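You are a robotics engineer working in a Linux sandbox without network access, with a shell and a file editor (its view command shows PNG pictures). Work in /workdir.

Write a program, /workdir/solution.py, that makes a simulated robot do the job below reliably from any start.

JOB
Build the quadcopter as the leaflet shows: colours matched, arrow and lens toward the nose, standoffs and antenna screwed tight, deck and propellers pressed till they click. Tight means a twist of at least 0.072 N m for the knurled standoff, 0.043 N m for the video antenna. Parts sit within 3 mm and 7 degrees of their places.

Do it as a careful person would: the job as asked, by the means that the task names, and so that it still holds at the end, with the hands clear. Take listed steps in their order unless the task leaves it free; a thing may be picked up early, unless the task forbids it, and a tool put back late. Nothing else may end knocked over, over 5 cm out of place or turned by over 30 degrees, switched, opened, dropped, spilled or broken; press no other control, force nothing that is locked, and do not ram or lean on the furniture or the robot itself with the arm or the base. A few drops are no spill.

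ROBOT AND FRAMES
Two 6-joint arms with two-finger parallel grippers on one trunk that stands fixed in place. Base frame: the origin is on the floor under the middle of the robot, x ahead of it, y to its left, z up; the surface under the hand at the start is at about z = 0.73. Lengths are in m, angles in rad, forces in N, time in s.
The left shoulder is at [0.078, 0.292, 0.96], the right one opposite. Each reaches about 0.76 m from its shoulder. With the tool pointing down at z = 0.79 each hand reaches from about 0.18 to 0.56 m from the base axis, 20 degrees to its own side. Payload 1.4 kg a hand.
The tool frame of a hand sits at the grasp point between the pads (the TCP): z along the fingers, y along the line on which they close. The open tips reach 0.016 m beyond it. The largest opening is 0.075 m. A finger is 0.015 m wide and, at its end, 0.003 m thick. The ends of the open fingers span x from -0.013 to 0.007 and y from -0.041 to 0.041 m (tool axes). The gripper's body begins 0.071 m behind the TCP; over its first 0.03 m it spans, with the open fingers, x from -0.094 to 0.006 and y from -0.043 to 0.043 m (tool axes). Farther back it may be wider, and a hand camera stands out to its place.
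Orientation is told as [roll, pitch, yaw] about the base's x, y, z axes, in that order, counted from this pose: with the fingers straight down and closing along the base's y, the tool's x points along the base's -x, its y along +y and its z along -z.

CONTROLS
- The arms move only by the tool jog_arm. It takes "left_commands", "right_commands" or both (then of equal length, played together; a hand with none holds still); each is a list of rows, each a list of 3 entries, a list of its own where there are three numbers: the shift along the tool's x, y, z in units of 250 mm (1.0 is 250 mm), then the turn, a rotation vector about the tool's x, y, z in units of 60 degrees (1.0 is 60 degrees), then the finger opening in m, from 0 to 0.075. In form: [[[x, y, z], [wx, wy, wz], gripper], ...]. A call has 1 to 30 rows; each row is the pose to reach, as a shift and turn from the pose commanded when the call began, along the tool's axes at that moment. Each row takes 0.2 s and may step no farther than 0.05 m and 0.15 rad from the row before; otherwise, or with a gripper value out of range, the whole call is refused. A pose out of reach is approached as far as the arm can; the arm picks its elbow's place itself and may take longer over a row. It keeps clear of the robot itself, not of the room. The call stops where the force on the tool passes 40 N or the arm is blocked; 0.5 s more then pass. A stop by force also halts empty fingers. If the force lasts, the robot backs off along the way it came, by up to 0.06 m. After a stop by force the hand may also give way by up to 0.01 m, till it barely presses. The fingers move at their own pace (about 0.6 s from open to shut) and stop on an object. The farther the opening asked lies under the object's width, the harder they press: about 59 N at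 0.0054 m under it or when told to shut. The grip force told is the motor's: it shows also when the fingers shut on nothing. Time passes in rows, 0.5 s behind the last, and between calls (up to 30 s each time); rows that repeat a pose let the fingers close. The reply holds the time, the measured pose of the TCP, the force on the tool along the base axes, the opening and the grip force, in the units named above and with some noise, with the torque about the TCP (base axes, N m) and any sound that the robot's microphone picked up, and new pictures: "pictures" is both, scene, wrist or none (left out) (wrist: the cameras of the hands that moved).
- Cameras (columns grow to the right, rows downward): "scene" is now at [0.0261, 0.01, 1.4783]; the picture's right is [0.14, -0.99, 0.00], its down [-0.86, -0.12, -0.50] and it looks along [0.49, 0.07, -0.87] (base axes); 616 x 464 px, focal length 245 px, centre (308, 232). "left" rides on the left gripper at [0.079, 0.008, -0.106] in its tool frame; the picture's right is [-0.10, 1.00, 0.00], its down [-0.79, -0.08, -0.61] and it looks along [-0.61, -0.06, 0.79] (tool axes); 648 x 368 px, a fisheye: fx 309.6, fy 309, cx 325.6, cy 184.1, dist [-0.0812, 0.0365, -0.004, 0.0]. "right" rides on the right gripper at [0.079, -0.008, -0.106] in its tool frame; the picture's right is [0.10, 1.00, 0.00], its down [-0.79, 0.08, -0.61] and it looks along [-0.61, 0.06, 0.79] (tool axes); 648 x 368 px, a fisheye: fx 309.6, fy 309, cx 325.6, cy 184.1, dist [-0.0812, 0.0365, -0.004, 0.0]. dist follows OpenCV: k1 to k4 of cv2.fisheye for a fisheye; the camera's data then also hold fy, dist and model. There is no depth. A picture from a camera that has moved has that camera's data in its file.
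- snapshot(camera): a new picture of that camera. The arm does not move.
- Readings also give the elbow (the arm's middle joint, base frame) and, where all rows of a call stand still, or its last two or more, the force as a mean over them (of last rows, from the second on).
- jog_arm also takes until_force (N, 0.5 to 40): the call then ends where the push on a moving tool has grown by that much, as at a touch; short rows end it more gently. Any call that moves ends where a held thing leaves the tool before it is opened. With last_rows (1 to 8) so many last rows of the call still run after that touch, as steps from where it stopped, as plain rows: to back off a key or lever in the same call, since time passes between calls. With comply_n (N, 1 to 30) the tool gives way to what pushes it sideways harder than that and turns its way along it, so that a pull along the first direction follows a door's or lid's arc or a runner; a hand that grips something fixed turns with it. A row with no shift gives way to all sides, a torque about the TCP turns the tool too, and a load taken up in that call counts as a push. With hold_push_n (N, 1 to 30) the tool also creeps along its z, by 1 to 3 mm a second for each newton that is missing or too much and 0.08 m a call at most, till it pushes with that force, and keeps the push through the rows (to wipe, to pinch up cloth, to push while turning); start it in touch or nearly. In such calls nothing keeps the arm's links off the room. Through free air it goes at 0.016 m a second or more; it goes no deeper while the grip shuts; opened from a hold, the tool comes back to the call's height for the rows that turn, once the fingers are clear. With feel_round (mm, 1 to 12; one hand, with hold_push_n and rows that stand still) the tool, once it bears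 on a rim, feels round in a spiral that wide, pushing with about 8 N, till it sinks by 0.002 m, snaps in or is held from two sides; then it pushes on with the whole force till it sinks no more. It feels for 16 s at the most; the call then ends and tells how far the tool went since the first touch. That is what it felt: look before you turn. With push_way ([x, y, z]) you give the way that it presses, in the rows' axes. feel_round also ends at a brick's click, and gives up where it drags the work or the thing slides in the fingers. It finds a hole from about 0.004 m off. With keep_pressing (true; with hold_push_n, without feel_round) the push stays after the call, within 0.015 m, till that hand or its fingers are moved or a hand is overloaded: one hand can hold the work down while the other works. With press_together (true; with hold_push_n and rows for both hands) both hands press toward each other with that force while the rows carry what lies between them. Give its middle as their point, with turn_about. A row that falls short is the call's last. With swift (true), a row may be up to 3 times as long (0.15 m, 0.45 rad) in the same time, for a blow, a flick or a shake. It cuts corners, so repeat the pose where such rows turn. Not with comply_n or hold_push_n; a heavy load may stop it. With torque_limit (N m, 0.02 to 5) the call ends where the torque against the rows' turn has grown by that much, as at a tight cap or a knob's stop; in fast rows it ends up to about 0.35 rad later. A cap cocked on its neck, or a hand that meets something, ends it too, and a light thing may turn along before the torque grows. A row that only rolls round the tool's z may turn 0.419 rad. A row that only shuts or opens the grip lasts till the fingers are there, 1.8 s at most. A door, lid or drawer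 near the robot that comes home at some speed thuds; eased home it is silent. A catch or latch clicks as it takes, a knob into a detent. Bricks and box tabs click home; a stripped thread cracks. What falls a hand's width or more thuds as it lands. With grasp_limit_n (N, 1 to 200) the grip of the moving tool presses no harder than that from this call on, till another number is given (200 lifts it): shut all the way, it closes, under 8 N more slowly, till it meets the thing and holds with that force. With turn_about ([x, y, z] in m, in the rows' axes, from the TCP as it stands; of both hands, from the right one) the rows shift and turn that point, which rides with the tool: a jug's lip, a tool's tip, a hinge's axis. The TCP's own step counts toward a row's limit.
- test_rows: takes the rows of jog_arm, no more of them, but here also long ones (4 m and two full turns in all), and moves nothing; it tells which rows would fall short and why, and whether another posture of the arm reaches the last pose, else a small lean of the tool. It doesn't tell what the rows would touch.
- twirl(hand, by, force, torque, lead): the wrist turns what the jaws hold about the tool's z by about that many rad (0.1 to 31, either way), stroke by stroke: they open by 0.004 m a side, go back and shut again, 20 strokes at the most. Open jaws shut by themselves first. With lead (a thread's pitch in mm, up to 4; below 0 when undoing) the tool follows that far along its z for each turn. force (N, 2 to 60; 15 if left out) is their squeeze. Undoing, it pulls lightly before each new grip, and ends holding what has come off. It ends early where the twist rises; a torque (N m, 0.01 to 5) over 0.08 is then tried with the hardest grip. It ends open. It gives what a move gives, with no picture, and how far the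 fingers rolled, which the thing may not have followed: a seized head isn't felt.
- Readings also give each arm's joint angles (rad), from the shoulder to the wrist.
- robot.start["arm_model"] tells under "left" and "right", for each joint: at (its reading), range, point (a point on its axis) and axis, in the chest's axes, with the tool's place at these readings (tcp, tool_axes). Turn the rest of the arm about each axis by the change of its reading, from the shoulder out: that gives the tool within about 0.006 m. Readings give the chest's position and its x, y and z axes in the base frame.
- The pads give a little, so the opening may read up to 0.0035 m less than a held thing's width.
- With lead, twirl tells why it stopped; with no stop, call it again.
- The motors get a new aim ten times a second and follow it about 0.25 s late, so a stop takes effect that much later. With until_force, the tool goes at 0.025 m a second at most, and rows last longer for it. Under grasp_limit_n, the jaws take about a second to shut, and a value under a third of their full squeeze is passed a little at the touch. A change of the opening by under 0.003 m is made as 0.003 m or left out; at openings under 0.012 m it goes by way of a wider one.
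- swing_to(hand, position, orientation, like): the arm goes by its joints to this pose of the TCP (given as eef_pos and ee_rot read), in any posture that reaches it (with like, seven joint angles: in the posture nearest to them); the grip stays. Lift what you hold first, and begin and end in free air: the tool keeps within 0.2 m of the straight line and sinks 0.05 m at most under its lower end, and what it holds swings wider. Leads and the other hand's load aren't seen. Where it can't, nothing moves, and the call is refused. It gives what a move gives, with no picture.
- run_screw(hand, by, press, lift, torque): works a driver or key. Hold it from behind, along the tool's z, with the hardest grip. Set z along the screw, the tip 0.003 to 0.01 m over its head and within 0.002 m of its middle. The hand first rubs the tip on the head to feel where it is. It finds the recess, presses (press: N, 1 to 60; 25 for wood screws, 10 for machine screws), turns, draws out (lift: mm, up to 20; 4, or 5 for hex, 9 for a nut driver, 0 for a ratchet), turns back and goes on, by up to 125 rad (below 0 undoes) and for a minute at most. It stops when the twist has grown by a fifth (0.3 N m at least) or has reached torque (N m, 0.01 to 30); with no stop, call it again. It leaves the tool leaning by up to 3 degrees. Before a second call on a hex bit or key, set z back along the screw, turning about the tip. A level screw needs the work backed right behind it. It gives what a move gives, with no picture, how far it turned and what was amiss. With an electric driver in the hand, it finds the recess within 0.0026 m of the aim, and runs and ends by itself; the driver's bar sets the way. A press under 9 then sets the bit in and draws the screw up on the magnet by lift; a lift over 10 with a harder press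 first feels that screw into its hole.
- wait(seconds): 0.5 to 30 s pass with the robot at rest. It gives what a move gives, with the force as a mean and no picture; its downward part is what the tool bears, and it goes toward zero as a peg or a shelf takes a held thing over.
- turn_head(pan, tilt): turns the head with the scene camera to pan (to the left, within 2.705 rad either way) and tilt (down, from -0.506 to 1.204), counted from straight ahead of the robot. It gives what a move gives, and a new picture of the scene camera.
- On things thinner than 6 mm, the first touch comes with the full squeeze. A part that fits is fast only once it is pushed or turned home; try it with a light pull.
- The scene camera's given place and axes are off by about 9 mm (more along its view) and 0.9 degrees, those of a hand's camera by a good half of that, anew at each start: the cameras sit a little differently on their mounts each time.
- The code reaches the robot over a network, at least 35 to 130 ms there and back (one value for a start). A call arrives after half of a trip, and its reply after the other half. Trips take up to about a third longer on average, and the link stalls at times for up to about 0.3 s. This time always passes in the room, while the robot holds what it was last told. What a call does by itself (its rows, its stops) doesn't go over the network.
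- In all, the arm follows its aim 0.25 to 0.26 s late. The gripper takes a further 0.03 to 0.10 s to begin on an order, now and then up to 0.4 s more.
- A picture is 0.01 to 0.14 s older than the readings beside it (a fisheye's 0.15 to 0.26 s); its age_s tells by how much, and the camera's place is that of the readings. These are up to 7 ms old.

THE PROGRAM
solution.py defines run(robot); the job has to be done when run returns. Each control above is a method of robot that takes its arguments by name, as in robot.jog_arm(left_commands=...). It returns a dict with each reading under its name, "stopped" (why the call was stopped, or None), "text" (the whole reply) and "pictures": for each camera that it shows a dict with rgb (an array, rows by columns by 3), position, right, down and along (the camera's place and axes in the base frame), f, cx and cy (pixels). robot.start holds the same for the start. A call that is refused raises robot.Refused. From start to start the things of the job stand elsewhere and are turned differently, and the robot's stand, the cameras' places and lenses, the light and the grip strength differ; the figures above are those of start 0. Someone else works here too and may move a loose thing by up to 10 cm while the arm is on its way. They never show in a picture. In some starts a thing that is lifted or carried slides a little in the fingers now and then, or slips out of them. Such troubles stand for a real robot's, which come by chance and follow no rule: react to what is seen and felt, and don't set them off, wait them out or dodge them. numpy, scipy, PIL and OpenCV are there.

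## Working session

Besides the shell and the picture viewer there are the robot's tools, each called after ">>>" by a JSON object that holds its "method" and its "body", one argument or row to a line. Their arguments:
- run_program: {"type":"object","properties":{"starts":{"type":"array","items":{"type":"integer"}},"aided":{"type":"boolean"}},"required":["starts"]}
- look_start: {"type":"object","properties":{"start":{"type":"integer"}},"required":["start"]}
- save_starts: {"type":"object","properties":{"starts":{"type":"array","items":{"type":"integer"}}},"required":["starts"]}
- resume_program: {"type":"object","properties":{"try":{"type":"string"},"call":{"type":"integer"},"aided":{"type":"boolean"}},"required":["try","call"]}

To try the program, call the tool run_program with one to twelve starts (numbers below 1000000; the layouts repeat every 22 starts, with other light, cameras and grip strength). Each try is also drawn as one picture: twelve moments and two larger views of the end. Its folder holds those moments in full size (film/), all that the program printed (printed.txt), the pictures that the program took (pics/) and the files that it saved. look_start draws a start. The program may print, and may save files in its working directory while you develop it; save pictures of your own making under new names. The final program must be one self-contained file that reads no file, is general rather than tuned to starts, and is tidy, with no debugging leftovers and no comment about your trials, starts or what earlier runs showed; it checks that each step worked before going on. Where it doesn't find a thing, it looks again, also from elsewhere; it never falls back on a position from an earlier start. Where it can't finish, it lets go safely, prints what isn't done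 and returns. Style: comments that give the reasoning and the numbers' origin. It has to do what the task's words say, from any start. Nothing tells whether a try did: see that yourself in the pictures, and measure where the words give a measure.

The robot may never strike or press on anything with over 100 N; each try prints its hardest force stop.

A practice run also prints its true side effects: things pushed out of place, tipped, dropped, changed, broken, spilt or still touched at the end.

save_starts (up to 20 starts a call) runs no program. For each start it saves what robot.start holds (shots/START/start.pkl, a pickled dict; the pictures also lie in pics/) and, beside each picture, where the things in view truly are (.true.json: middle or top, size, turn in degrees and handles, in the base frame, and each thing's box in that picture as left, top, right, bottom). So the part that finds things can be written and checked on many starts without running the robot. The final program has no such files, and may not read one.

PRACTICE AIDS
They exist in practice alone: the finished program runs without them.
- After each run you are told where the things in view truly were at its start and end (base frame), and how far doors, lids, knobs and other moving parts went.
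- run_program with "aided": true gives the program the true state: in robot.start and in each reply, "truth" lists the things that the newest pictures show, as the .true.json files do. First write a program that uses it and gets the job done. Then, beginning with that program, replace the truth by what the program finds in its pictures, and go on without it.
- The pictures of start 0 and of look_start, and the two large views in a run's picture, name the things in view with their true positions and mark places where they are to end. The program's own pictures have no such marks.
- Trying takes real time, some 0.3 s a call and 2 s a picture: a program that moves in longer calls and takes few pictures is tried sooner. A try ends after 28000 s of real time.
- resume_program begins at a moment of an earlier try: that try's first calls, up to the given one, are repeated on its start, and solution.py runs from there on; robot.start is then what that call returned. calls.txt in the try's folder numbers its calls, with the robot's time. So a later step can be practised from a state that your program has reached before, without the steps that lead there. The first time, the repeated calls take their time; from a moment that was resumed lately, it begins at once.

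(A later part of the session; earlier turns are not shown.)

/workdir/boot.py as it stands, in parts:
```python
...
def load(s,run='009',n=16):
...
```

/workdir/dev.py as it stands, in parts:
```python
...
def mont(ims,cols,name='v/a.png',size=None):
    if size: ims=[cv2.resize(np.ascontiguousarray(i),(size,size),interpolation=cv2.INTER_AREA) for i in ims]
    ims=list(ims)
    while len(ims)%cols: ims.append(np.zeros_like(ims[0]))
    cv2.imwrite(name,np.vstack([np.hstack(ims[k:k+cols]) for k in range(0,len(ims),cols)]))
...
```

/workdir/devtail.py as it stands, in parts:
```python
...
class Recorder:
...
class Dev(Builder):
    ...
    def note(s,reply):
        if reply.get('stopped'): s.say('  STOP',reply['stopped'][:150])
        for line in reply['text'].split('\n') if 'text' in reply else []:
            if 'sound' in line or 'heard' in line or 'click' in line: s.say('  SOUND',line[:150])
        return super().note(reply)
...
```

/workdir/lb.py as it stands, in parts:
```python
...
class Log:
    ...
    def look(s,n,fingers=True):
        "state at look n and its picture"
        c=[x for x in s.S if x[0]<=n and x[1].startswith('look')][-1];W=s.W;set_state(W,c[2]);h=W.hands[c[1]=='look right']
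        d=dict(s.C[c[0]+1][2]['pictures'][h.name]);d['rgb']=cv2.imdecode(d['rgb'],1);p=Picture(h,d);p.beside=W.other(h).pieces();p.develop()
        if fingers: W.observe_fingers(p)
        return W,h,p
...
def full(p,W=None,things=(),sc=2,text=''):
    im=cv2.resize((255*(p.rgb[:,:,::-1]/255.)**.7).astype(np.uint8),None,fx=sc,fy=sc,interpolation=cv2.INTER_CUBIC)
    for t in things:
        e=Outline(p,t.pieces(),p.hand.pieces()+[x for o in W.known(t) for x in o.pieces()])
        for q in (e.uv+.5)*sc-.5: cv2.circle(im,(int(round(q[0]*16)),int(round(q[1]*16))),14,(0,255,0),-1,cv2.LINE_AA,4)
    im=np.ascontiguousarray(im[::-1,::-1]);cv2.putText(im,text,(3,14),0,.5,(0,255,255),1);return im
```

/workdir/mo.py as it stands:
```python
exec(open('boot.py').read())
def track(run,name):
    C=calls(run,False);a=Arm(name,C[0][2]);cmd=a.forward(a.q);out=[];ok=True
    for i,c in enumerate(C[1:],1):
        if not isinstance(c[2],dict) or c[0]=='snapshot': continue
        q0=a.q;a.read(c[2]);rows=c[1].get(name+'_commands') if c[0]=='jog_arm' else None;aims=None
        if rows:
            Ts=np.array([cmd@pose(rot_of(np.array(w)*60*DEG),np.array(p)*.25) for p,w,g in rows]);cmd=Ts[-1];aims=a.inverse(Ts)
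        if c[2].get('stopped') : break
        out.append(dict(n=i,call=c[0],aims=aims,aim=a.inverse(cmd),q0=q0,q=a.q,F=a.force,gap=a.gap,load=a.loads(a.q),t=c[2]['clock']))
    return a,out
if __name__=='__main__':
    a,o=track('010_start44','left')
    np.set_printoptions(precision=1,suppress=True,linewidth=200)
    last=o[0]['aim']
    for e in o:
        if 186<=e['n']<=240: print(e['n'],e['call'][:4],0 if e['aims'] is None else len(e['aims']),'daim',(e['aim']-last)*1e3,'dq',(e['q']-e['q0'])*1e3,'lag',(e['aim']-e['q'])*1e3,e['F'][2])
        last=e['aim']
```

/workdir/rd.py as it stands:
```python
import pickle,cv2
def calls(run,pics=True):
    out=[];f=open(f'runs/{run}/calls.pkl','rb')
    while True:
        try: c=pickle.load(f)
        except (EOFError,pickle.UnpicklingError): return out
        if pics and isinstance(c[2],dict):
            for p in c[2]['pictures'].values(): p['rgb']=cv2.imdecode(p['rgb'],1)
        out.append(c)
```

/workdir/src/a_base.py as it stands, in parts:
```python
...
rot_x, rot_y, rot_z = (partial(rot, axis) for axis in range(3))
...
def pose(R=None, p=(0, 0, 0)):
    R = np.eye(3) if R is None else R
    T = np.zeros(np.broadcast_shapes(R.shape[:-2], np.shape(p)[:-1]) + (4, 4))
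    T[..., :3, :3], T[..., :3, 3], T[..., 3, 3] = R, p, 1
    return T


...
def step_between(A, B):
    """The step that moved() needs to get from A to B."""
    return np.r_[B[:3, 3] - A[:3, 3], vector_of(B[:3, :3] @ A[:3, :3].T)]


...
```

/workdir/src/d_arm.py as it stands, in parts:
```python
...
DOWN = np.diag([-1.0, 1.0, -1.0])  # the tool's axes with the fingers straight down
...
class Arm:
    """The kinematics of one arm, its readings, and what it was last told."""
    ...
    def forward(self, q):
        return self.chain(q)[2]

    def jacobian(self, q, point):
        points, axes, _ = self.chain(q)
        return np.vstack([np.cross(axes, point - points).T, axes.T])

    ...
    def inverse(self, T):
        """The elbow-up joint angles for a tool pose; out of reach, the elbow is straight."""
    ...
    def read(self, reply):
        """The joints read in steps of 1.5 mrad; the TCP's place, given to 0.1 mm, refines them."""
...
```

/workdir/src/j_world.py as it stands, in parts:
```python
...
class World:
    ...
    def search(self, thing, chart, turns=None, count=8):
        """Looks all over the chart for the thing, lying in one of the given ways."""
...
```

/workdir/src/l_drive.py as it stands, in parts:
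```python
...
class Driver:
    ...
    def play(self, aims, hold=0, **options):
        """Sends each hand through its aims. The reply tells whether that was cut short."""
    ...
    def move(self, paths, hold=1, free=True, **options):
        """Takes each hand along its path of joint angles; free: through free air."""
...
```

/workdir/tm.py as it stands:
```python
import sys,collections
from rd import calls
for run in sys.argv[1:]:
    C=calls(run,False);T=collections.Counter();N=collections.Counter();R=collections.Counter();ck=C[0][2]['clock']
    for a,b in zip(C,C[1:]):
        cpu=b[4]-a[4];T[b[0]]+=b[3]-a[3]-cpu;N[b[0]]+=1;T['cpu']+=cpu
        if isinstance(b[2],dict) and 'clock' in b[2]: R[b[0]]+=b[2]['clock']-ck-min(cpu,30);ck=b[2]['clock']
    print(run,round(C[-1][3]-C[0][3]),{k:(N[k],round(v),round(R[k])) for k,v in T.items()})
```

```bash
cd /workdir && python3 -c "import matplotlib; print(matplotlib.__version__)"; cat ex3.py | head -50; cat > t4.py <<'E'
exec(open('mo.py').read().split("if __name__")[0])
o=np.full((2*300,4*330,3),255,np.uint8)
ims=[]
for run,name in (('010_start44','left'),('010_start44','right'),('010_start58','left')):
    a,E=track(run,name)
    for j in range(6):
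        im=np.full((220,220,3),255,np.uint8);sc=4000;cv2.line(im,(110,0),(110,220),(200,200,200));cv2.line(im,(0,110),(220,110),(200,200,200));cv2.line(im,(0,220),(220,0),(220,220,220))
        for e in E:
            if e['F'][2]>2.2: continue
            n=0 if e['aims'] is None else len(e['aims']);dq=(e['q']-e['q0'])[j];lag=(e['aim']-e['q'])[j]
            if n and np.abs(e['q']-e['q0']).max()>.2: continue
            cv2.circle(im,(int(110+lag*sc),int(110-np.clip(dq,-.026,.026)*sc)),2,(0,150,0) if n==0 else (0,0,255) if n<=2 else (255,0,0),-1)
        ims.append(im)
mont(ims,6)
E
./py t4.py
```

```text
def run(robot):
    robot=Recorder(robot)
    arms=[Arm(n,robot.start) for n in('left','right')];log=[]
    def raw(A,tag,hold=0,**kw):
        A={a:a.fill(p) for a,p in A.items()};n=max(len(x) for x in A.values())+hold
        A={a:x+[x[-1]]*(n-len(x)) for a,x in A.items()}
        for k in range(0,n,30):
            r=robot.jog_arm(**{a.name+'_commands':a.rows(x[k:k+30],a.opening) for a,x in A.items()},**(kw if k+30>=n else {}))
            for a in A: a.aim=A[a][k:k+30][-1]
        for a in A:
            q0=a.q;a.read(r)
            if r['stopped'] or 'out of reach' in r['text']: print('STOP',tag,r['stopped']);a.aim=a.q.copy()
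            log.append((tag,robot.n,a.name,q0,a.aim,a.q,a.force,a.torque))
        return r
    def go(goals,tag,hold=1,gain=.7,**kw):
        way={a:(p[-1]-([a.q]+p)[-2]) for a,p in goals.items()}
        raw({a:a.aims_along(p) for a,p in goals.items()},tag,hold,**kw)
        for a in goals: a.learn(np.where(np.abs(way[a])>.003,np.sign(way[a]),0),gain)
    D=np.diag([-1.,1,-1])
    def view(a,x,y,t,z=1.07,yaw=0):
        R=rot_z(-a.side*yaw*DEG)@rot_y(-t*DEG)@D
        return a.inverse(pose(R,np.array([x,-a.side*y,z])-R@[.079,0,-.106]))
    for x,y,t in((.16,.16,0),(.30,.15,5)): go({a:[view(a,x,y,t)] for a in arms},'cal',pictures='wrist')
    go({a:[view(a,.40,.16,14)] for a in arms},'p3',gain=0,pictures='wrist')
    raw({a:[a.aim] for a in arms},'p3',hold=5,pictures='wrist')
    for q4 in(1.2,1.3,1.38,1.45,1.52,1.38):
        go({a:[np.array([.3,.62,.98,q4,1.6,.3])] for a in arms},'q4',gain=0,hold=3,pictures='wrist')
    rng=np.random.default_rng(1)
    for x,y in((.36,.03),(.44,.12)):
        T={a:pose(rot_z(.5)@D,(x,-a.side*(y+.08),.86)) for a in arms}
        go({a:[a.inverse(T[a])] for a in arms},'to')
        for name in('same','degauss','slow'):
            for k in range(6):
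                A={}
                for a in arms:
                    q=a.inverse(shifted(T[a],rng.normal(0,.001,3)));d=TRAIL*[1,1,-1,1,1,1]
                    A[a]={'same':[q-2*d,q-2*d,q+d],'slow':[q-2*d,q-2*d,q-d,q,q+.5*d,q+d],'degauss':[q+d*f for f in(2,2,-1.7,-1.7,1.4,1.4,-1.1,-1.1,.8,.8,0)]}[name]
                raw(A,name)
    for a in arms:
        T=pose(D,(.33,-a.side*.2,.9));r=robot.swing_to(hand=a.name,position=[.33,-a.side*.2,.9],orientation=[0,0,0]);q0=a.q;a.read(r);a.aim=a.inverse(T)
        log.append(('swing',robot.n,a.name,q0,a.aim,a.q,a.force,a.torque))
    for k in(1,-1): go({a:[a.q+k*.04] for a in arms},'after',gain=0)
    pickle.dump(log,open('log.pkl','wb'))Traceback (most recent call last):
  File "<string>", line 1, in <module>
    import matplotlib; print(matplotlib.__version__)
    ^^^^^^^^^^^^^^^^^
ModuleNotFoundError: No module named 'matplotlib'
```

View /workdir/v/a.png

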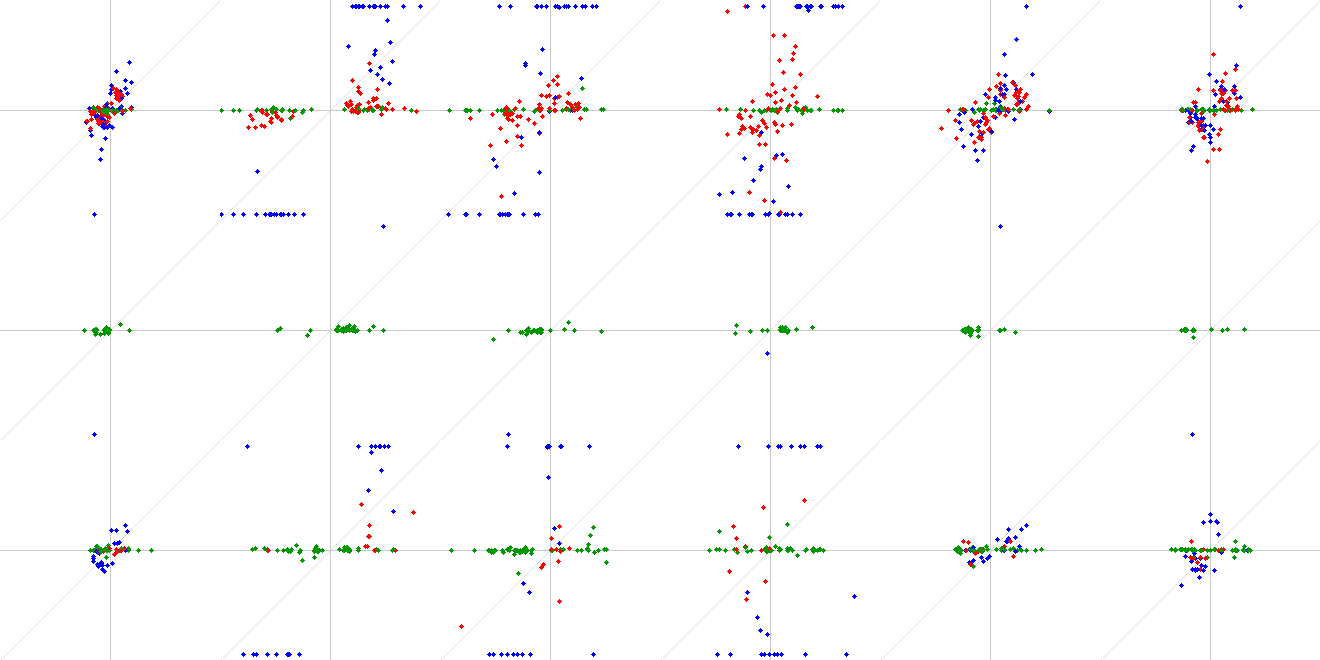

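```bash
cd /workdir && sed -i "s/F=a.force,/F=a.force,M=a.torque,/" mo.py && cat > t4.py <<'E'
exec(open('mo.py').read().split("if __name__")[0])
ims=[]
for run,name in (('010_start44','left'),('010_start58','left')):
    a,E=track(run,name)
    tau=np.array([-a.jacobian(e['q'],a.forward(e['q'])[:3,3]).T@np.r_[e['F'],e['M']] for e in E]);lag=np.array([e['aim']-e['q'] for e in E]);dq=np.array([e['q']-e['q0'] for e in E]);load=np.array([e['load'] for e in E])
    for j in range(6):
        X=np.c_[lag[:,j],np.ones(len(E)),load[:,j]];c=np.linalg.lstsq(X,tau[:,j],rcond=None)[0];print(j,c,(tau[:,j]-X@c).std().round(3),tau[:,j].std().round(3))
        im=np.full((220,220,3),255,np.uint8);sc=2500;cv2.line(im,(110,0),(110,220),(200,200,200));cv2.line(im,(0,110),(220,110),(200,200,200))
        for l,t,d in zip(lag[:,j],tau[:,j],dq[:,j]): cv2.circle(im,(int(110+l*sc),int(110-t/tau[:,j].std()*25)),2,(0,150,0) if abs(d)<.002 else (0,0,255) if d>0 else (255,0,0),-1)
        ims.append(im)
mont(ims,6)
C=calls('010_start44',False);print(C[218][2]['text']);print(C[186][2]['text'][:600])
E
./py t4.py
```

```text
0 [27.46  0.02  0.  ] 0.217 0.231
1 [40.6   0.57 -0.07] 0.598 0.882
2 [37.47  0.49 -0.11] 0.421 0.561
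3 [ 5.49 -0.06 -0.04] 0.321 0.329
4 [3.13 0.   0.14] 0.087 0.09
5 [2.48 0.   1.38] 0.043 0.045
0 [17.65 -0.    0.  ] 0.158 0.168
1 [ 4.75 -0.21  0.02] 0.311 0.321
2 [24.47 -0.14  0.04] 0.37 0.439
3 [-0.25 -0.04  0.15] 0.366 0.366
4 [-0.99  0.   -0.27] 0.074 0.075
5 [ 2.69 -0.01 -2.05] 0.047 0.049
clock: 324.0
left_eef_pos: [0.4067, 0.0038, 0.7756]
left_ee_rot: [-0.017, -0.361, -0.066]
left_ft_force: [-1.4, 1.0, 9.8]
left_wrist_torque: [0.06, 0.35, 0.0]
left_finger_gap: 0.0147
left_finger_force: 59.1
left_joint angles: [0.726, 0.768, 0.0, 1.595, 0.478, 1.775, 0.625]
left_elbow: [0.2119, 0.165, 1.1499]
right_eef_pos: [0.3354, -0.3286, 0.9804]
right_ee_rot: [0.003, -0.084, -0.103]
right_ft_force: [0.2, 0.0, 0.5]
right_wrist_torque: [0.01, 0.02, 0.01]
right_finger_gap: 0.075
right_finger_force: 0.1
right_joint angles: [-0.105, 0.108, 0.0, 1.7, 1.25, 1.567, -0.002]
right_elbow: [0.1081, -0.3048, 1.2219]
left joints allow a turn about the tool's z of: [2.793, -1.396]
chest position: [-0.0004, 0.0, 0.9601]
chest axes: [[1.0, 0.0, 0.0001], [0.0, 1.0, 0.0], [-0.0001, 0.0, 1.0]]
head pan, tilt: [0.19, 1.047]
clock: 280.6
left_eef_pos: [0.3637, 0.3795, 0.7978]
left_ee_rot: [-0.007, 0.052, 0.391]
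left_ft_force: [0.0, -0.8, -0.8]
left_mean force: [-0.1, -0.08, -1.12]
left_wrist_torque: [0.0, -0.03, -0.02]
left_finger_gap: 0.015
left_finger_force: 59.1
left_joint angles: [-0.278, 0.576, 0.0, 1.85, 0.766, 1.559, 0.113]
left_elbow: [0.218, 0.3448, 1.1811]
right_eef_pos: [0.3354, -0.3286, 0.9805]
right_ee_rot: [0.003, -0.084, -0.103]
right_ft_force: [-0.5, 0.0, -0.7]
right_mean force: [-0.14, 0.26, -0.14]
right_wrist_torque: [-0.01, -0.03, -0.02]
right_finger_gap: 0.075
right_finger_force: 0.0
right_join
```

View /workdir/v/a.png

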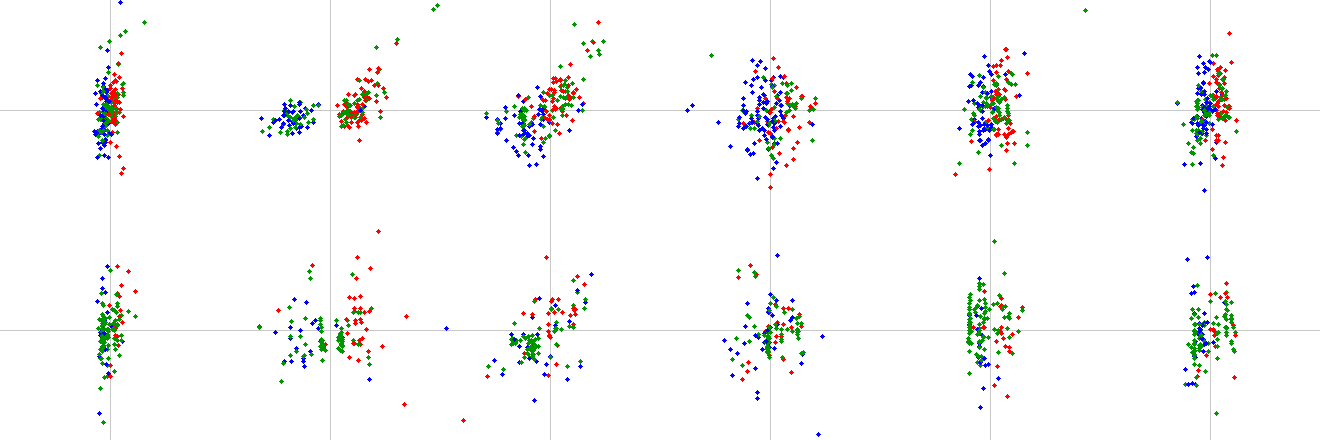

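```bash
cd /workdir && cat > t4.py <<'E'
exec(open('mo.py').read().split("if __name__")[0])
for run,name in (('010_start44','left'),('010_start58','left')):
    a,E=track(run,name);E=[e for e in E if e['aims'] is not None and e['F'][2]<2.2]
    lag=np.array([e['aim']-e['q'] for e in E]);dq=np.array([e['q']-e['q0'] for e in E]);load=np.array([e['load'] for e in E]);q=np.array([e['q'] for e in E]);t=np.array([e['t'] for e in E])
    n=np.array([len(e['aims']) for e in E]);held=np.array([e['gap']<.0155 for e in E])
    for j in range(6):
        i=(np.abs(dq[:,j])>.002)&(np.abs(dq).max(1)<.2);s=np.sign(dq[i,j])
        X=np.c_[s,s*0+1,load[i,j],held[i]];c=np.linalg.lstsq(X,lag[i,j],rcond=None)[0];r=lag[i,j]-X@c
        P=np.exp(np.linspace(np.log(.003),np.log(.5),4000));amp=np.abs(np.exp(2j*np.pi*q[i,j]/P[:,None])@r)/len(r)*2
        print(j,i.sum(),'coef',c*1e3,'sd %.2f'%(r.std()*1e3),'auto %.2f %.2f'%(np.corrcoef(r[1:],r[:-1])[0,1],np.corrcoef(r[2:],r[:-2])[0,1]),'period %.1f amp %.2f'%(P[amp.argmax()]*1e3,amp.max()*1e3),'vs step %.2f'%np.corrcoef(r*s,np.minimum(np.abs(dq[i,j]),.015))[0,1])
    if run[-2:]=='44':
        i=np.abs(dq).max(1)<.2;R=lag-np.sign(dq)*np.array([2,12,4,4,4,3])*1e-3
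        print(np.corrcoef(R[i].T))
E
./py t4.py
```

```text
0 67 coef [ 2.45  0.63  0.   -0.96] sd 1.35 auto 0.15 0.09 period 398.2 amp 0.93 vs step 0.12
1 66 coef [13.03 -4.57  0.32 -1.17] sd 4.00 auto -0.09 0.23 period 11.2 amp 2.59 vs step 0.07
2 71 coef [ 5.27  6.35 -3.03 -1.16] sd 5.73 auto -0.17 0.11 period 8.0 amp 3.13 vs step 0.20
3 94 coef [ 4.06  2.94 -5.03 -1.75] sd 5.31 auto -0.09 0.04 period 39.0 amp 2.40 vs step 0.11
4 70 coef [3.81 0.76 8.21 0.25] sd 3.07 auto 0.48 0.25 period 362.7 amp 3.14 vs step 0.15
5 75 coef [ 2.66  0.56 -2.52  0.52] sd 2.04 auto -0.20 -0.08 period 3.6 amp 1.22 vs step -0.10
[[ 1.   -0.16  0.11 -0.02  0.48  0.04]
 [-0.16  1.   -0.36  0.2  -0.07 -0.05]
 [ 0.11 -0.36  1.   -0.58 -0.05 -0.06]
 [-0.02  0.2  -0.58  1.    0.09 -0.01]
 [ 0.48 -0.07 -0.05  0.09  1.    0.11]
 [ 0.04 -0.05 -0.06 -0.01  0.11  1.  ]]
0 15 coef [2.44 0.07 0.   1.17] sd 1.37 auto 0.07 0.05 period 26.4 amp 1.78 vs step -0.21
1 30 coef [13.46  2.22 -0.2  -5.85] sd 7.90 auto 0.03 -0.16 period 4.4 amp 6.82 vs step -0.08
2 31 coef [ 2.42 18.41 -7.26  1.24] sd 9.92 auto 0.26 0.02 period 167.9 amp 8.47 vs step 0.12
3 32 coef [1.4  1.62 5.21 0.1 ] sd 8.01 auto 0.15 -0.03 period 349.0 amp 7.66 vs step 0.19
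4 17 coef [  3.46   1.02 -11.28  -2.48] sd 3.03 auto 0.33 0.13 period 21.7 amp 2.84 vs step 0.61
5 24 coef [  1.35  -0.78 131.55  -0.95] sd 1.77 auto -0.43 0.35 period 7.8 amp 1.95 vs step 0.20
```

```bash
cd /workdir && cat > t4.py <<'E'
exec(open('boot.py').read())
st=pickle.load(open('shots/0/start.pkl','rb'));A={n:Arm(n,st) for n in('left','right')}
R={};X={}
for s in (1,5,11):
    log=pickle.load(open(f'runs/008_start{s}/log.pkl','rb'))
    for name in A:
        for tag in('same','degauss','slow'):
            E=[e for e in log if e[0]==tag and e[2]==name]
            for half in (E[:6],E[6:]):
                lag=np.array([e[4]-e[5] for e in half]);x=np.array([step_between(A[name].forward(e[5]),A[name].forward(e[4])) for e in half])
                if s==1 and name=='left': print(tag);print(lag*1e3)
                R.setdefault(tag,[]).append((lag-lag.mean(0))*1.1);X.setdefault(tag,[]).append((x-x.mean(0))*1.1)
for tag in R:
    r=np.vstack(R[tag]);x=np.vstack(X[tag]);print(tag,r.std(0)*1e3,x.std(0)*1e3)
r=np.vstack(sum(R.values(),[]));x=np.vstack(sum(X.values(),[]));print(np.corrcoef(r.T));print(np.corrcoef(x.T))
E
./py t4.py
```

```text
same
[[ 2.62 13.66 -7.71  4.53  1.04  7.35]
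 [ 4.06  9.36 -0.18  0.17  1.13 11.97]
 [ 5.06 10.3   1.1  -5.02  3.77 14.11]
 [ 5.35 14.25 -5.95 -2.4   0.64 13.26]
 [ 9.03 12.41 -9.79  4.27 -0.61 17.29]
 [ 5.42 13.99 -3.71 -3.3   2.85  7.85]]
same
[[  2.86  11.34  -3.44   1.2   -1.35   6.85]
 [ -0.01  11.9    0.09   0.43   0.83   2.16]
 [  1.16  15.67  -8.98   6.86  -1.32   1.24]
 [  1.4    8.05  -7.11   1.3    0.71   2.43]
 [ -1.55  11.4   -5.65   2.31  -2.7   -0.27]
 [  0.76  16.57 -10.19   3.06  -3.27  -1.11]]
degauss
[[ 3.58 -5.66  1.64 -4.64 -0.46  5.15]
 [ 5.59 -5.68  7.94 -3.06 -1.97  9.15]
 [ 4.38 -1.75 -0.21  3.93 -5.45  6.95]
 [ 4.99 -4.94  5.66 -4.93 -0.09  8.36]
 [ 3.74 -2.95  5.72  1.19  0.34  5.89]
 [ 4.28 -2.54  2.08 -4.43 -0.58  7.54]]
degauss
[[ -4.54   2.95  -5.38   3.04  -5.35  -3.95]
 [ -4.62  -0.39   1.08  -1.53  -2.25  -0.75]
 [ -5.02  -0.62  -5.18  -0.33  -5.45   0.38]
 [ -2.16  -0.05 -10.13   4.76  -3.17   0.02]
 [ -5.33  -0.76  -9.04   4.4   -7.18   0.83]
 [ -4.58   5.84  -9.02   3.64  -3.33  -2.78]]
slow
[[ 4.78 12.98 -3.75  2.22  0.81 11.94]
 [ 7.86 10.27 -3.9  -1.5   4.25 13.84]
 [ 4.95 11.52 -3.23 -2.24  3.7  12.01]
 [ 5.42  6.91  0.44 -4.14  4.1  11.14]
 [ 7.8  11.09 -5.03  2.51  3.72 14.79]
 [ 8.33  9.85 -4.86  4.31  2.74 15.26]]
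slow
[[ -2.38  20.67 -12.07   5.07   2.73   2.73]
 [ -1.64  11.06  -6.38   3.11   0.69   5.53]
 [  0.63  14.17 -15.11   9.46   2.94  -0.84]
 [ -1.97  12.74 -14.49   9.33   2.96   5.59]
 [ -1.21  12.18 -10.78   4.87   2.67   0.7 ]
 [ -1.17   9.7   -7.65   3.42   3.96   6.47]]
same [1.77 3.55 4.59 3.71 2.05 2.92] [0.65 0.77 0.79 1.96 3.12 2.22]
degauss [1.24 2.42 3.01 2.85 1.57 1.83] [0.69 0.49 0.93 1.67 2.74 1.8 ]
slow [1.43 2.64 3.54 2.82 1.89 2.22] [0.6  0.57 0.78 2.09 2.49 2.47]
[[ 1.    0.11 -0.06  0.04  0.25  0.43]
 [ 0.11  1.   -0.65  0.42 -0.1  -0.08]
 [-0.06 -0.65  1.   -0.75  0.07  0.  ]
 [ 0.04  0.42 -0.75  1.   -0.06  0.01]
 [ 0.25 -0.1   0.07 -0.06  1.    0.21]
 [ 0.43 -0.08  0.    0.01  0.21  1.  ]]
[[ 1.   -0.14  0.32 -0.01 -0.57 -0.19]
 [-0.14  1.   -0.12  0.26  0.08  0.08]
 [ 0.32 -0.12  1.    0.05 -0.53 -0.02]
 [-0.01  0.26  0.05  1.   -0.01  0.01]
 [-0.57  0.08 -0.53 -0.01  1.    0.09]
 [-0.19  0.08 -0.02  0.01  0.09  1.  ]]
```

```bash
cd /workdir && cat > ex.py <<'E'
def run(robot):
    D=Driver(Recorder(robot));log=[];H=D.hands
    T={h:pose(rot_z(.3)@DOWN,(.36,-h.arm.side*.2,.9)) for h in H}
    D.move({h:[h.arm.inverse(T[h])] for h in H})
    way=np.array([1,1,1,-1,1,1.])
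    def rec(tag,hs,f):
        b={h:(h.arm.q,h.arm.aim) for h in hs};f()
        for h in hs: log.append((tag,h.name,h.arm.aim-b[h][1],h.arm.q-b[h][0],h.arm.q))
    for size,hold,n in((0,0,4),(.0001,0,8),(.001,0,10),(.003,0,10),(.003,3,8),(.008,0,6)):
        D.play({h:[h.arm.aim+way*.03] for h in H},1)
        for k in range(n): rec((size,hold),H,lambda:D.play({h:[h.arm.aim+way*size] for h in H},hold))
        way=-way
    h=H[1];D.play({h:[h.arm.aim+way*.03]},1)
    for k in range(8): rec('until',[h],lambda:D.play({h:[h.arm.aim+way*.003]},0,until_force=20))
    for k in range(8): rec('many',[h],lambda:D.play({h:[h.arm.aim+way*.0005*(i+1) for i in range(6)]},0))
    def sw():
        h.arm.aim=h.arm.aim+way*.003;P=h.arm.forward(h.arm.aim)
        D.note(D.robot.swing_to(hand=h.name,position=P[:3,3].tolist(),orientation=Rotation.from_matrix(P[:3,:3]@DOWN).as_euler('xyz').tolist()))
    try:
        for k in range(10): rec('swing',[h],sw)
    except robot.Refused as e: print(e)
    pickle.dump(log,open('log.pkl','wb'))
E
./mk
```

```text
(no output)
```

>>> {"method": "run_program", "body": {
  "starts": [1]
}}

```text
start 1: the program ran to its end; ended at 78 s after 81 calls; force stops 0; side effects: none; picture: runs/011_start1/film.png
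truly, at the start (base frame, m): quadcopter frame middle [0.317, -0.045, 0.745], turned 61.0 degrees; red motor arm middle [0.215, 0.145, 0.748], turned 107.0 degrees; blue motor arm middle [0.426, 0.26, 0.754], turned 97.0 degrees; red motor arm middle [0.448, 0.41, 0.748], turned 115.0 degrees; blue motor arm middle [0.581, 0.315, 0.748], turned 179.0 degrees; arm clamp plate middle [0.196, -0.348, 0.743], turned 145.0 degrees; green power board middle [0.487, -0.093, 0.734], turned -47.0 degrees; flight controller middle [0.281, -0.334, 0.736], turned 178.0 degrees; nose camera middle [0.665, -0.41, 0.741], turned 132.0 degrees; radio receiver middle [0.555, -0.29, 0.739], turned -17.0 degrees; small flight battery middle [0.418, -0.343, 0.743], turned -78.0 degrees; red propeller middle [0.326, 0.329, 0.739], turned -18.0 degrees; blue propeller middle [0.209, 0.326, 0.739], turned -100.0 degrees; red propeller middle [0.347, 0.104, 0.739], turned 12.0 degrees; blue propeller middle [0.508, 0.078, 0.739], turned -173.0 degrees; knurled standoff middle [0.567, -0.182, 0.736], turned 179.0 degrees
truly, at the end (base frame, m): quadcopter frame middle [0.317, -0.045, 0.745], turned 61.0 degrees; red motor arm middle [0.215, 0.145, 0.748], turned 107.0 degrees; blue motor arm middle [0.426, 0.26, 0.754], turned 97.0 degrees; red motor arm middle [0.448, 0.41, 0.748], turned 115.0 degrees; blue motor arm middle [0.581, 0.315, 0.748], turned 179.0 degrees; arm clamp plate middle [0.196, -0.348, 0.743], turned 145.0 degrees; green power board middle [0.487, -0.093, 0.734], turned -47.0 degrees; flight controller middle [0.281, -0.334, 0.736], turned 178.0 degrees; nose camera middle [0.665, -0.41, 0.741], turned 132.0 degrees; radio receiver middle [0.555, -0.29, 0.739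], turned -17.0 degrees; small flight battery middle [0.418, -0.343, 0.743], turned -78.0 degrees; red propeller middle [0.326, 0.329, 0.739], turned -18.0 degrees; blue propeller middle [0.209, 0.326, 0.739], turned -100.0 degrees; red propeller middle [0.347, 0.104, 0.739], turned 12.0 degrees; blue propeller middle [0.508, 0.078, 0.739], turned -173.0 degrees; knurled standoff middle [0.567, -0.182, 0.736], turned 179.0 degrees
```

```bash
cd /workdir; ./py tm.py 011_start1; cat > t4.py <<'E'
exec(open('boot.py').read())
log=pickle.load(open('runs/011_start1/log.pkl','rb'));a=Arm('right',pickle.load(open('shots/0/start.pkl','rb')))
np.set_printoptions(precision=1)
for tag in dict.fromkeys(e[0] for e in log):
    E=[e for e in log if e[0]==tag and e[1]=='right'];print(tag)
    for e in E[:8]: print('  ',e[3]*np.sign(e[2]+1e-9)*1e3,(a.jacobian(e[4],a.forward(e[4])[:3,3])@(e[3]-e[2]))[:3]*1e3)
E
./py t4.py | sed 's/  */ /g'
```

```text
011_start1 136 {'jog_arm': (70, 118, 69), 'cpu': (0, 0, 0), 'wait': (1, 2, 1), 'swing_to': (10, 15, 8)}
(0, 0)
 [ 0.1 -0.1 0.2 0.2 -0. 0. ] [-0.1 -0. -0. ]
 [0. 0. 0. 0. 0. 0.] [0. 0. 0.]
 [ 0.1 -0.1 0.2 0.2 -0. 0. ] [-0.1 -0. -0. ]
 [-0. 0.2 0.1 -0.1 -0. 0. ] [-0. -0. -0.1]
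(0.0001, 0)
 [ 0.7 0.2 0.2 -0. 0.7 -0.2] [ 0.1 -0. 0. ]
 [-0.5 2.8 4.4 -0.4 -0.8 0.2] [1.6 0.6 1.6]
 [-0. -0. -0. 0. -0. -0.] [-0. 0. -0.1]
 [-0.2 -0. 0.1 -0.1 0.1 -0. ] [-0. 0.1 -0.1]
 [ 0.2 0.3 0. 0.2 -0.1 0. ] [-0. -0.1 0. ]
 [-0.1 -0.1 0.2 -0.2 0.1 -0. ] [ 0.1 0.1 -0. ]
 [ 0.8 0.3 0. 0.2 0.6 -0.2] [-0. -0.1 0. ]
 [ 0.1 -0.1 0.2 -0.2 -0. 0. ] [ 0.1 0. -0. ]
(0.001, 0)
 [ 0. 0. 0. -0. 0. 0.] [ 0.2 -0.1 0.5]
 [ 1.7 1.8 0.4 1.3 0.1 -0. ] [ 0.1 0.4 -0.1]
 [-0.1 -0.4 2.7 3. 0.1 -0. ] [ 0.1 -0.2 0. ]
 [ 0.1 1.4 0.2 1.4 -0.1 0. ] [ 0.3 -0. 0. ]
 [ 3. -0. 0.8 1.1 5.5 3.1] [0.2 0. 0.3]
 [ 4.6 0.4 2.6 -0.2 3.2 3.9] [-1. 0.6 -0.1]
 [ 0.4 4.6 -0.5 1.1 -0.2 0.1] [ 0.2 0.1 -0.8]
 [ 0. 0. 0. -0. 0. 0.] [ 0.2 -0.1 0.5]
(0.003, 0)
 [-1.3 0.6 5.8 5. 0.7 -0.2] [-0.1 1.1 -0.1]
 [3.8 7. 1.5 3.5 4.6 3.1] [-0.3 -0.1 0.9]
 [ 4.9 -0.5 9.1 6.5 0.6 3.9] [ 1.1 -0.7 0.3]
 [ 3.1 6.5 -0.3 -1.4 5. 2. ] [0.1 0.4 0.2]
 [ 2.6 0.9 0.2 3.7 -0.3 3.1] [-1. -0.8 -1.1]
 [3.6 7.3 0.1 0.2 4.7 2.1] [0. 0.1 0.6]
 [ 1.3 -0.5 4.8 4.8 0.4 1.9] [-0.2 0.1 -0.6]
 [ 3.8 5.3 4.1 2. 7.1 10. ] [0.6 0.3 0.8]
(0.003, 3)
 [ 2.5 0.2 8.5 3.6 -1.3 2.1] [-1.5 0.1 -0.3]
 [7.1 5.5 4.4 5.1 8.5 4.9] [-0.2 0.4 -1.1]
 [3.9 1.3 1.4 0.9 0. 4. ] [-0.2 0.8 0.9]
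 [ 2.1 1.8 5.5 8.2 -0. 3. ] [ 0.4 0.4 -0.4]
 [ 4.4 2.2 4.3 1. 8.2 11.2] [-0.7 -0.3 0.1]
 [3. 2.6 0.4 3.1 0.5 1.9] [0.7 0.6 0.6]
 [3. 9.2 4.8 2.5 3. 3. ] [-1.1 -0.4 -2.1]
 [ 1.9 2.2 1.4 -0.2 2.1 -0. ] [-0.1 -0.4 0.7]
(0.008, 0)
 [ 7.9 2.6 15. 9.8 5.6 6.8] [ 1.4 0.1 -0.1]
 [ 6.5 10.9 3.5 4.3 8.2 5.2] [-0.5 0.5 -0.2]
 [ 9.1 4.6 12.3 11.5 7. 7. ] [ 0.4 -0.4 0. ]
 [ 7.5 8.5 8. 9.2 10.8 8.8] [-0.4 0.5 0.2]
 [ 5.7 16.3 3.1 0.3 3.6 3.1] [0.7 0.5 1.2]
 [ 9.9 5.4 5.7 6.6 10. 14. ] [-0.3 -0.6 -1.3]
until
 [1.3 2.7 5.3 7.3 0.4 1.9] [ 0.4 -0. -0.5]
 [ 0.2 9.3 3.5 1. -0.1 0. ] [-0.8 -0.8 -1.9]
 [ 6.8 4.9 -0.1 -1. 8.1 5. ] [-0.3 0.4 0.2]
 [ 0.9 0.4 -0.1 1.4 -0.5 0.1] [0.7 0. 1.4]
 [1.6 0.3 5. 7.2 0.2 2.9] [0.5 0.2 0.2]
 [5. 0.9 6.5 3.7 9. 4. ] [-0.6 -0.5 -0.1]
 [3.3 2.2 2. 3.2 0.4 8.9] [0.1 0.9 0.4]
 [ 3.3 11.6 3.6 -1.9 4.8 0. ] [-1.7 -0.9 -2.4]
many
 [-0.2 1. 2. 5.8 0.1 1. ] [ 1.3 -0.2 0.6]
 [ 4.6 -0.3 10.6 7.1 0.2 2. ] [-1.4 0.5 -0.7]
 [ 0.2 1.5 0.1 -0.5 -0.1 2. ] [ 0.3 -0.3 1.2]
 [ 6.9 0.3 -0.1 0.3 12.1 3. ] [ 0.6 -0.1 1.5]
 [ 4.1 5.3 1.5 6.7 -0. 13. ] [ 0.7 1.6 -0.6]
 [2. 2.1 3.8 5.3 7. 1. ] [ 0.7 -0.9 0. ]
 [3. 2. 2.2 3. 0. 2. ] [0.1 0.5 0.4]
 [ 0.3 5.6 3.5 -0. -0.2 0. ] [-0.9 -0.8 -0.7]
swing
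 [ 6.3 2.3 10.9 6.3 9.4 4.9] [-1.6 -0.6 -1.4]
 [5.1 5.5 2.5 2.9 6.9 4. ] [-0.1 0. -0.6]
 [3.5 1.6 1.5 5.2 0.3 2.9] [0.8 1. 0.6]
 [ 0.6 -1.8 8.8 7.4 -0.3 2.1] [-0.3 -0.4 0.1]
 [5.4 3.9 2.1 0.9 6.8 4. ] [-0.3 0.1 0. ]
 [1.8 0.2 6.7 7.5 0.1 1. ] [ 0.1 0.1 -0.1]
 [5.5 5.2 1.5 0.6 6.8 6.1] [-0.3 0.2 -0.2]
 [-0.5 -0.3 4.2 4.6 0.3 -0.1] [ 0.5 -0.6 0.6]
```

```bash
cd /workdir && cat > t4.py <<'E'
exec(open('mo.py').read().split("if __name__")[0])
np.set_printoptions(precision=2)
for run,name in (('011_start1','left'),('011_start1','right')):
    a,E=track(run,name);E=[e for e in E if e['aims'] is not None][2:]
    way=np.array([np.sign(e['aim']-f['aim']) for e,f in zip(E[1:],E)]);E=E[1:]
    lag=np.array([e['aim']-e['q'] for e in E]);aim=np.array([e['aim'] for e in E]);s=np.sign(way[:,0]);ok=s!=0;ok[:3]=False
    r=lag.copy()
    for k in(-1,1): r[s==k]-=r[(s==k)&ok].mean(0)
    r,aim=r[ok],aim[ok];T=a.forward(aim);x=np.array([a.jacobian(q,t[:3,3])@d for q,t,d in zip(aim,T,r)])
    print(r.std(0)*1e3,x.std(0)*1e3);print(np.corrcoef(r.T))
    P=np.exp(np.linspace(np.log(.0005),np.log(.03),4000))
    for nm,V,Rr in (('cart',T[:,:3,3],x),('joint',aim,r)):
        for j in range(V.shape[1]):
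            amp=np.abs(np.exp(2j*np.pi*V[:,j]/P[:,None])@Rr[:,j])/len(r)*2**.5/Rr[:,j].std();print(nm,j,'%.2f %.2f'%(P[amp.argmax()]*1e3,amp.max()),end=' | ')
        print()
    if name=='left':
        np.set_printoptions(precision=1)
        for e in E[3:38]: print(((e['aim']-E[3]['aim'])*1e3)[0].round(1),(e['aim']-e['q'])*1e3)
E
./py t4.py | sed 's/  */ /g'
```

```text
[2.22 2.78 2.38 2.86 2.01 2.42] [0.68 0.63 0.79 2.23 3.61 2.02]
[[ 1. 0.09 0.03 0.41 0.23 0.62]
 [ 0.09 1. -0.35 0.46 0.03 -0.09]
 [ 0.03 -0.35 1. -0.76 -0.35 -0.09]
 [ 0.41 0.46 -0.76 1. 0.32 0.35]
 [ 0.23 0.03 -0.35 0.32 1. 0.51]
 [ 0.62 -0.09 -0.09 0.35 0.51 1. ]]
cart 0 0.59 0.38 | cart 1 2.07 0.32 | cart 2 0.88 0.49 | 
joint 0 1.14 0.47 | joint 1 12.44 0.50 | joint 2 1.02 0.43 | joint 3 1.12 0.44 | joint 4 1.11 0.45 | joint 5 17.05 0.53 | 
0.0 [ -6. -15.6 -4.9 2.5 -6.1 -4. ]
-0.1 [ -6. -15.3 -5.5 3.8 -6.2 -4. ]
-0.2 [ -5.8 -15.2 -5.5 3.9 -6.5 -4.1]
-0.3 [ -5.7 -13.6 -5.4 1.4 -6.7 -4.2]
-0.4 [ -6.2 -14.5 -4.6 1.4 -6.5 -6.3]
-0.5 [ -6. -14.4 -4.5 1.5 -6.7 -6.4]
-0.6 [ -5.4 -13.9 -4.4 1.1 -6.8 -4.5]
-0.7 [ -5.9 -14.1 -4.2 1.4 -7.2 -4.5]
-0.8 [ -5.6 -14.5 -0.3 -3.2 -7. -4.8]
29.4 [ 7.4 13.7 2. 3.2 2.1 6.3]
30.4 [ 8.7 10.1 2.3 1.9 2.9 7.4]
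31.4 [ 5.7 11.2 3. 0.7 3.9 6.4]
32.4 [ 4.9 10.5 3.6 -0.2 5.3 4.3]
33.4 [ 5.9 11.5 4.6 -1.2 6.3 5.3]
34.4 [ 4.3 13.1 5.7 -2.5 6.6 4.5]
35.4 [ 2.5 6.8 5.3 -6.7 1. 3.3]
36.4 [ 2.2 6.1 5.9 -6.4 2.2 2.3]
37.4 [ 3.8 5.7 5.6 -4.1 2.9 3.5]
38.4 [ 4.5 6.5 6.4 -5.1 4. 4.5]
39.4 [ 5.5 7.5 7.4 -6.1 5. 5.5]
9.3 [-11.4 -12.2 -9.8 0.1 -5.6 -8.8]
6.2 [-10.7 -15. -0.8 -4.1 -8.9 -9.7]
3.2 [ -5.3 -15. -1.6 -2. -4.6 -5.8]
0.2 [ -7.9 -17.1 -1.7 -3.7 -7.7 -8.7]
-2.8 [-3.7 -7.4 -4.7 2.3 -5.9 -6.8]
-5.8 [ -6.1 -10. -4. -0.3 -9.2 -9.7]
-8.9 [ -9. -13.3 -0.4 -3.5 -11.3 -12.9]
-11.9 [ -5. -12.2 -2.4 -0.4 -7.2 -8.9]
-14.9 [ -7.7 -12.4 -5.3 0.6 -10.4 -12. ]
-17.9 [ -6.6 -12.5 -7. 3. -5. -2.8]
-20.9 [ -9.4 -15.3 -3. 0.8 -8.1 -5.7]
9.3 [ 4.9 12.3 7.8 -2.8 0.8 1.3]
12.3 [ 5.6 12.6 3.5 -0.5 4.4 3.1]
15.3 [6. 9.4 0.3 0.7 6.8 4.3]
18.3 [ 0.9 10.4 3.4 -1.3 1.3 -1.6]
[1.7 3.1 3. 2.2 2.1 2.9] [0.7 0.5 0.9 2.1 3.6 2.3]
[[ 1. -0.2 0.2 -0.1 0.6 0.6]
 [-0.2 1. -0.4 0.3 -0.1 -0.1]
 [ 0.2 -0.4 1. -0.6 -0.2 -0.1]
 [-0.1 0.3 -0.6 1. 0.1 -0.2]
 [ 0.6 -0.1 -0.2 0.1 1. 0.4]
 [ 0.6 -0.1 -0.1 -0.2 0.4 1. ]]
cart 0 0.74 0.34 | cart 1 1.30 0.36 | cart 2 0.51 0.52 | 
joint 0 1.11 0.51 | joint 1 0.97 0.48 | joint 2 2.75 0.43 | joint 3 1.03 0.39 | joint 4 8.24 0.37 | joint 5 1.03 0.43 | 
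```

```bash
cd /workdir
ls runs/003_start0/pics runs/004_start7/pics runs/006_start7/pics runs/005_start12/pics | head -80; cat ex2.py | head -40
```

```text
runs/003_start0/pics:
000_left.json
000_left.png
000_right.json
000_right.png
000_scene.json
000_scene.png
002_scene.json
002_scene.png
004_right.json
004_right.png
006_right.json
006_right.png
008_right.json
008_right.png
011_right.json
011_right.png
013_right.json
013_right.png
015_right.json
015_right.png
018_right.json
018_right.png

runs/004_start7/pics:
000_left.json
000_left.png
000_right.json
000_right.png
000_scene.json
000_scene.png
003_scene.json
003_scene.png
008_left.json
008_left.png
013_left.json
013_left.png
017_left.json
017_left.png
022_left.json
022_left.png
027_left.json
027_left.png
032_left.json
032_left.png
036_left.json
036_left.png
041_left.json
041_left.png
046_left.json
046_left.png
051_left.json
051_left.png
055_left.json
055_left.png
060_left.json
060_left.png
065_left.json
065_left.png
070_left.json
070_left.png
075_left.json
075_left.png
080_left.json
080_left.png
085_left.json
085_left.png
089_left.json
089_left.png
094_left.json
094_left.png
099_left.json
099_left.png
107_right.json
107_right.png
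111_right.json
111_right.png
116_right.json
116_right.png
120_right.json
def run(robot):
    robot=Recorder(robot)
    arms=[Arm(n,robot.start) for n in('left','right')];log=[]
    def go(goals,hold=1,**kw):
        A={a:a.fill(a.aims_along(p)) for a,p in goals.items()};n=max(len(x) for x in A.values())+hold
        A={a:x+[x[-1]]*(n-len(x)) for a,x in A.items()};way={a:(p[-1]-([a.q]+p)[-2]) for a,p in goals.items()}
        for k in range(0,n,30):
            r=robot.jog_arm(**{a.name+'_commands':a.rows(x[k:k+30],a.opening) for a,x in A.items()},**(kw if k+30>=n else {}))
            for a in A: a.aim=A[a][k:k+30][-1]
        for a in A:
            q0=a.q;a.read(r)
            if r['stopped'] or 'out of reach' in r['text']: print('STOP',r['stopped']);a.aim=a.q.copy()
            else: a.learn(np.where(np.abs(way[a])>.0005,way[a],0))
            log.append((a.name,goals[a][-1],q0,a.aim,a.q))
        return r
    D=np.diag([-1.,1,-1])
    def view(a,x,y,t,z=1.07,yaw=0):
        R=rot_z(-a.side*yaw*DEG)@rot_y(-t*DEG)@D
        return a.inverse(pose(R,np.array([x,-a.side*y,z])-R@[.079,0,-.106]))
    for x,y,t,yaw in((.16,.16,0,0),(.30,.15,5,0),(.40,.16,14,0),(.43,.22,26,0),(.42,.37,26,8),(.38,.38,14,8),(.28,.39,5,8),(.17,.38,0,8)):
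        go({a:[view(a,x,y,t,yaw=yaw)] for a in arms},pictures='wrist')
    robot.turn_head(pan=0,tilt=1.0)
    rng=np.random.default_rng(1)
    for x,y in((.38,.13),(.48,.2)):
        T={a:pose(rot_z(rng.uniform(-1,1))@D,(x,-a.side*y,.90)) for a in arms}
        for k in range(3):
            for a in arms: T[a]=shifted(T[a],np.r_[rng.normal(0,.002,2),-.004])
            for it in range(4): go({a:[a.inverse(T[a])] for a in arms},hold=it%2*0)
    pickle.dump(log,open('log.pkl','wb'))
```

```bash
cd /workdir && ./py mont.py v/a.png 1 3 180 runs/003_start0/pics/0{04,06,08,11,13,15,18}_right.png; cat mont.py
```

```text
import sys,cv2,numpy as np
# mont.py out scale cols rot files...
out,sc,cols,rot=sys.argv[1],float(sys.argv[2]),int(sys.argv[3]),int(sys.argv[4])
ims=[]
for f in sys.argv[5:]:
    im=cv2.imread(f)
    if rot: im=im[::-1,::-1].copy()
    im=cv2.resize(im,None,fx=sc,fy=sc,interpolation=cv2.INTER_CUBIC if sc>1 else cv2.INTER_AREA)
    cv2.putText(im,f.split('/')[-1][:-4],(4,14),0,.5,(0,255,255),1)
    ims.append(im)
H=max(i.shape[0] for i in ims);W=max(i.shape[1] for i in ims)
ims=[np.pad(i,((0,H-i.shape[0]),(0,W-i.shape[1]),(0,0))) for i in ims]
while len(ims)%cols: ims.append(np.zeros_like(ims[0]))
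cv2.imwrite(out,np.vstack([np.hstack(ims[k:k+cols]) for k in range(0,len(ims),cols)]))
```

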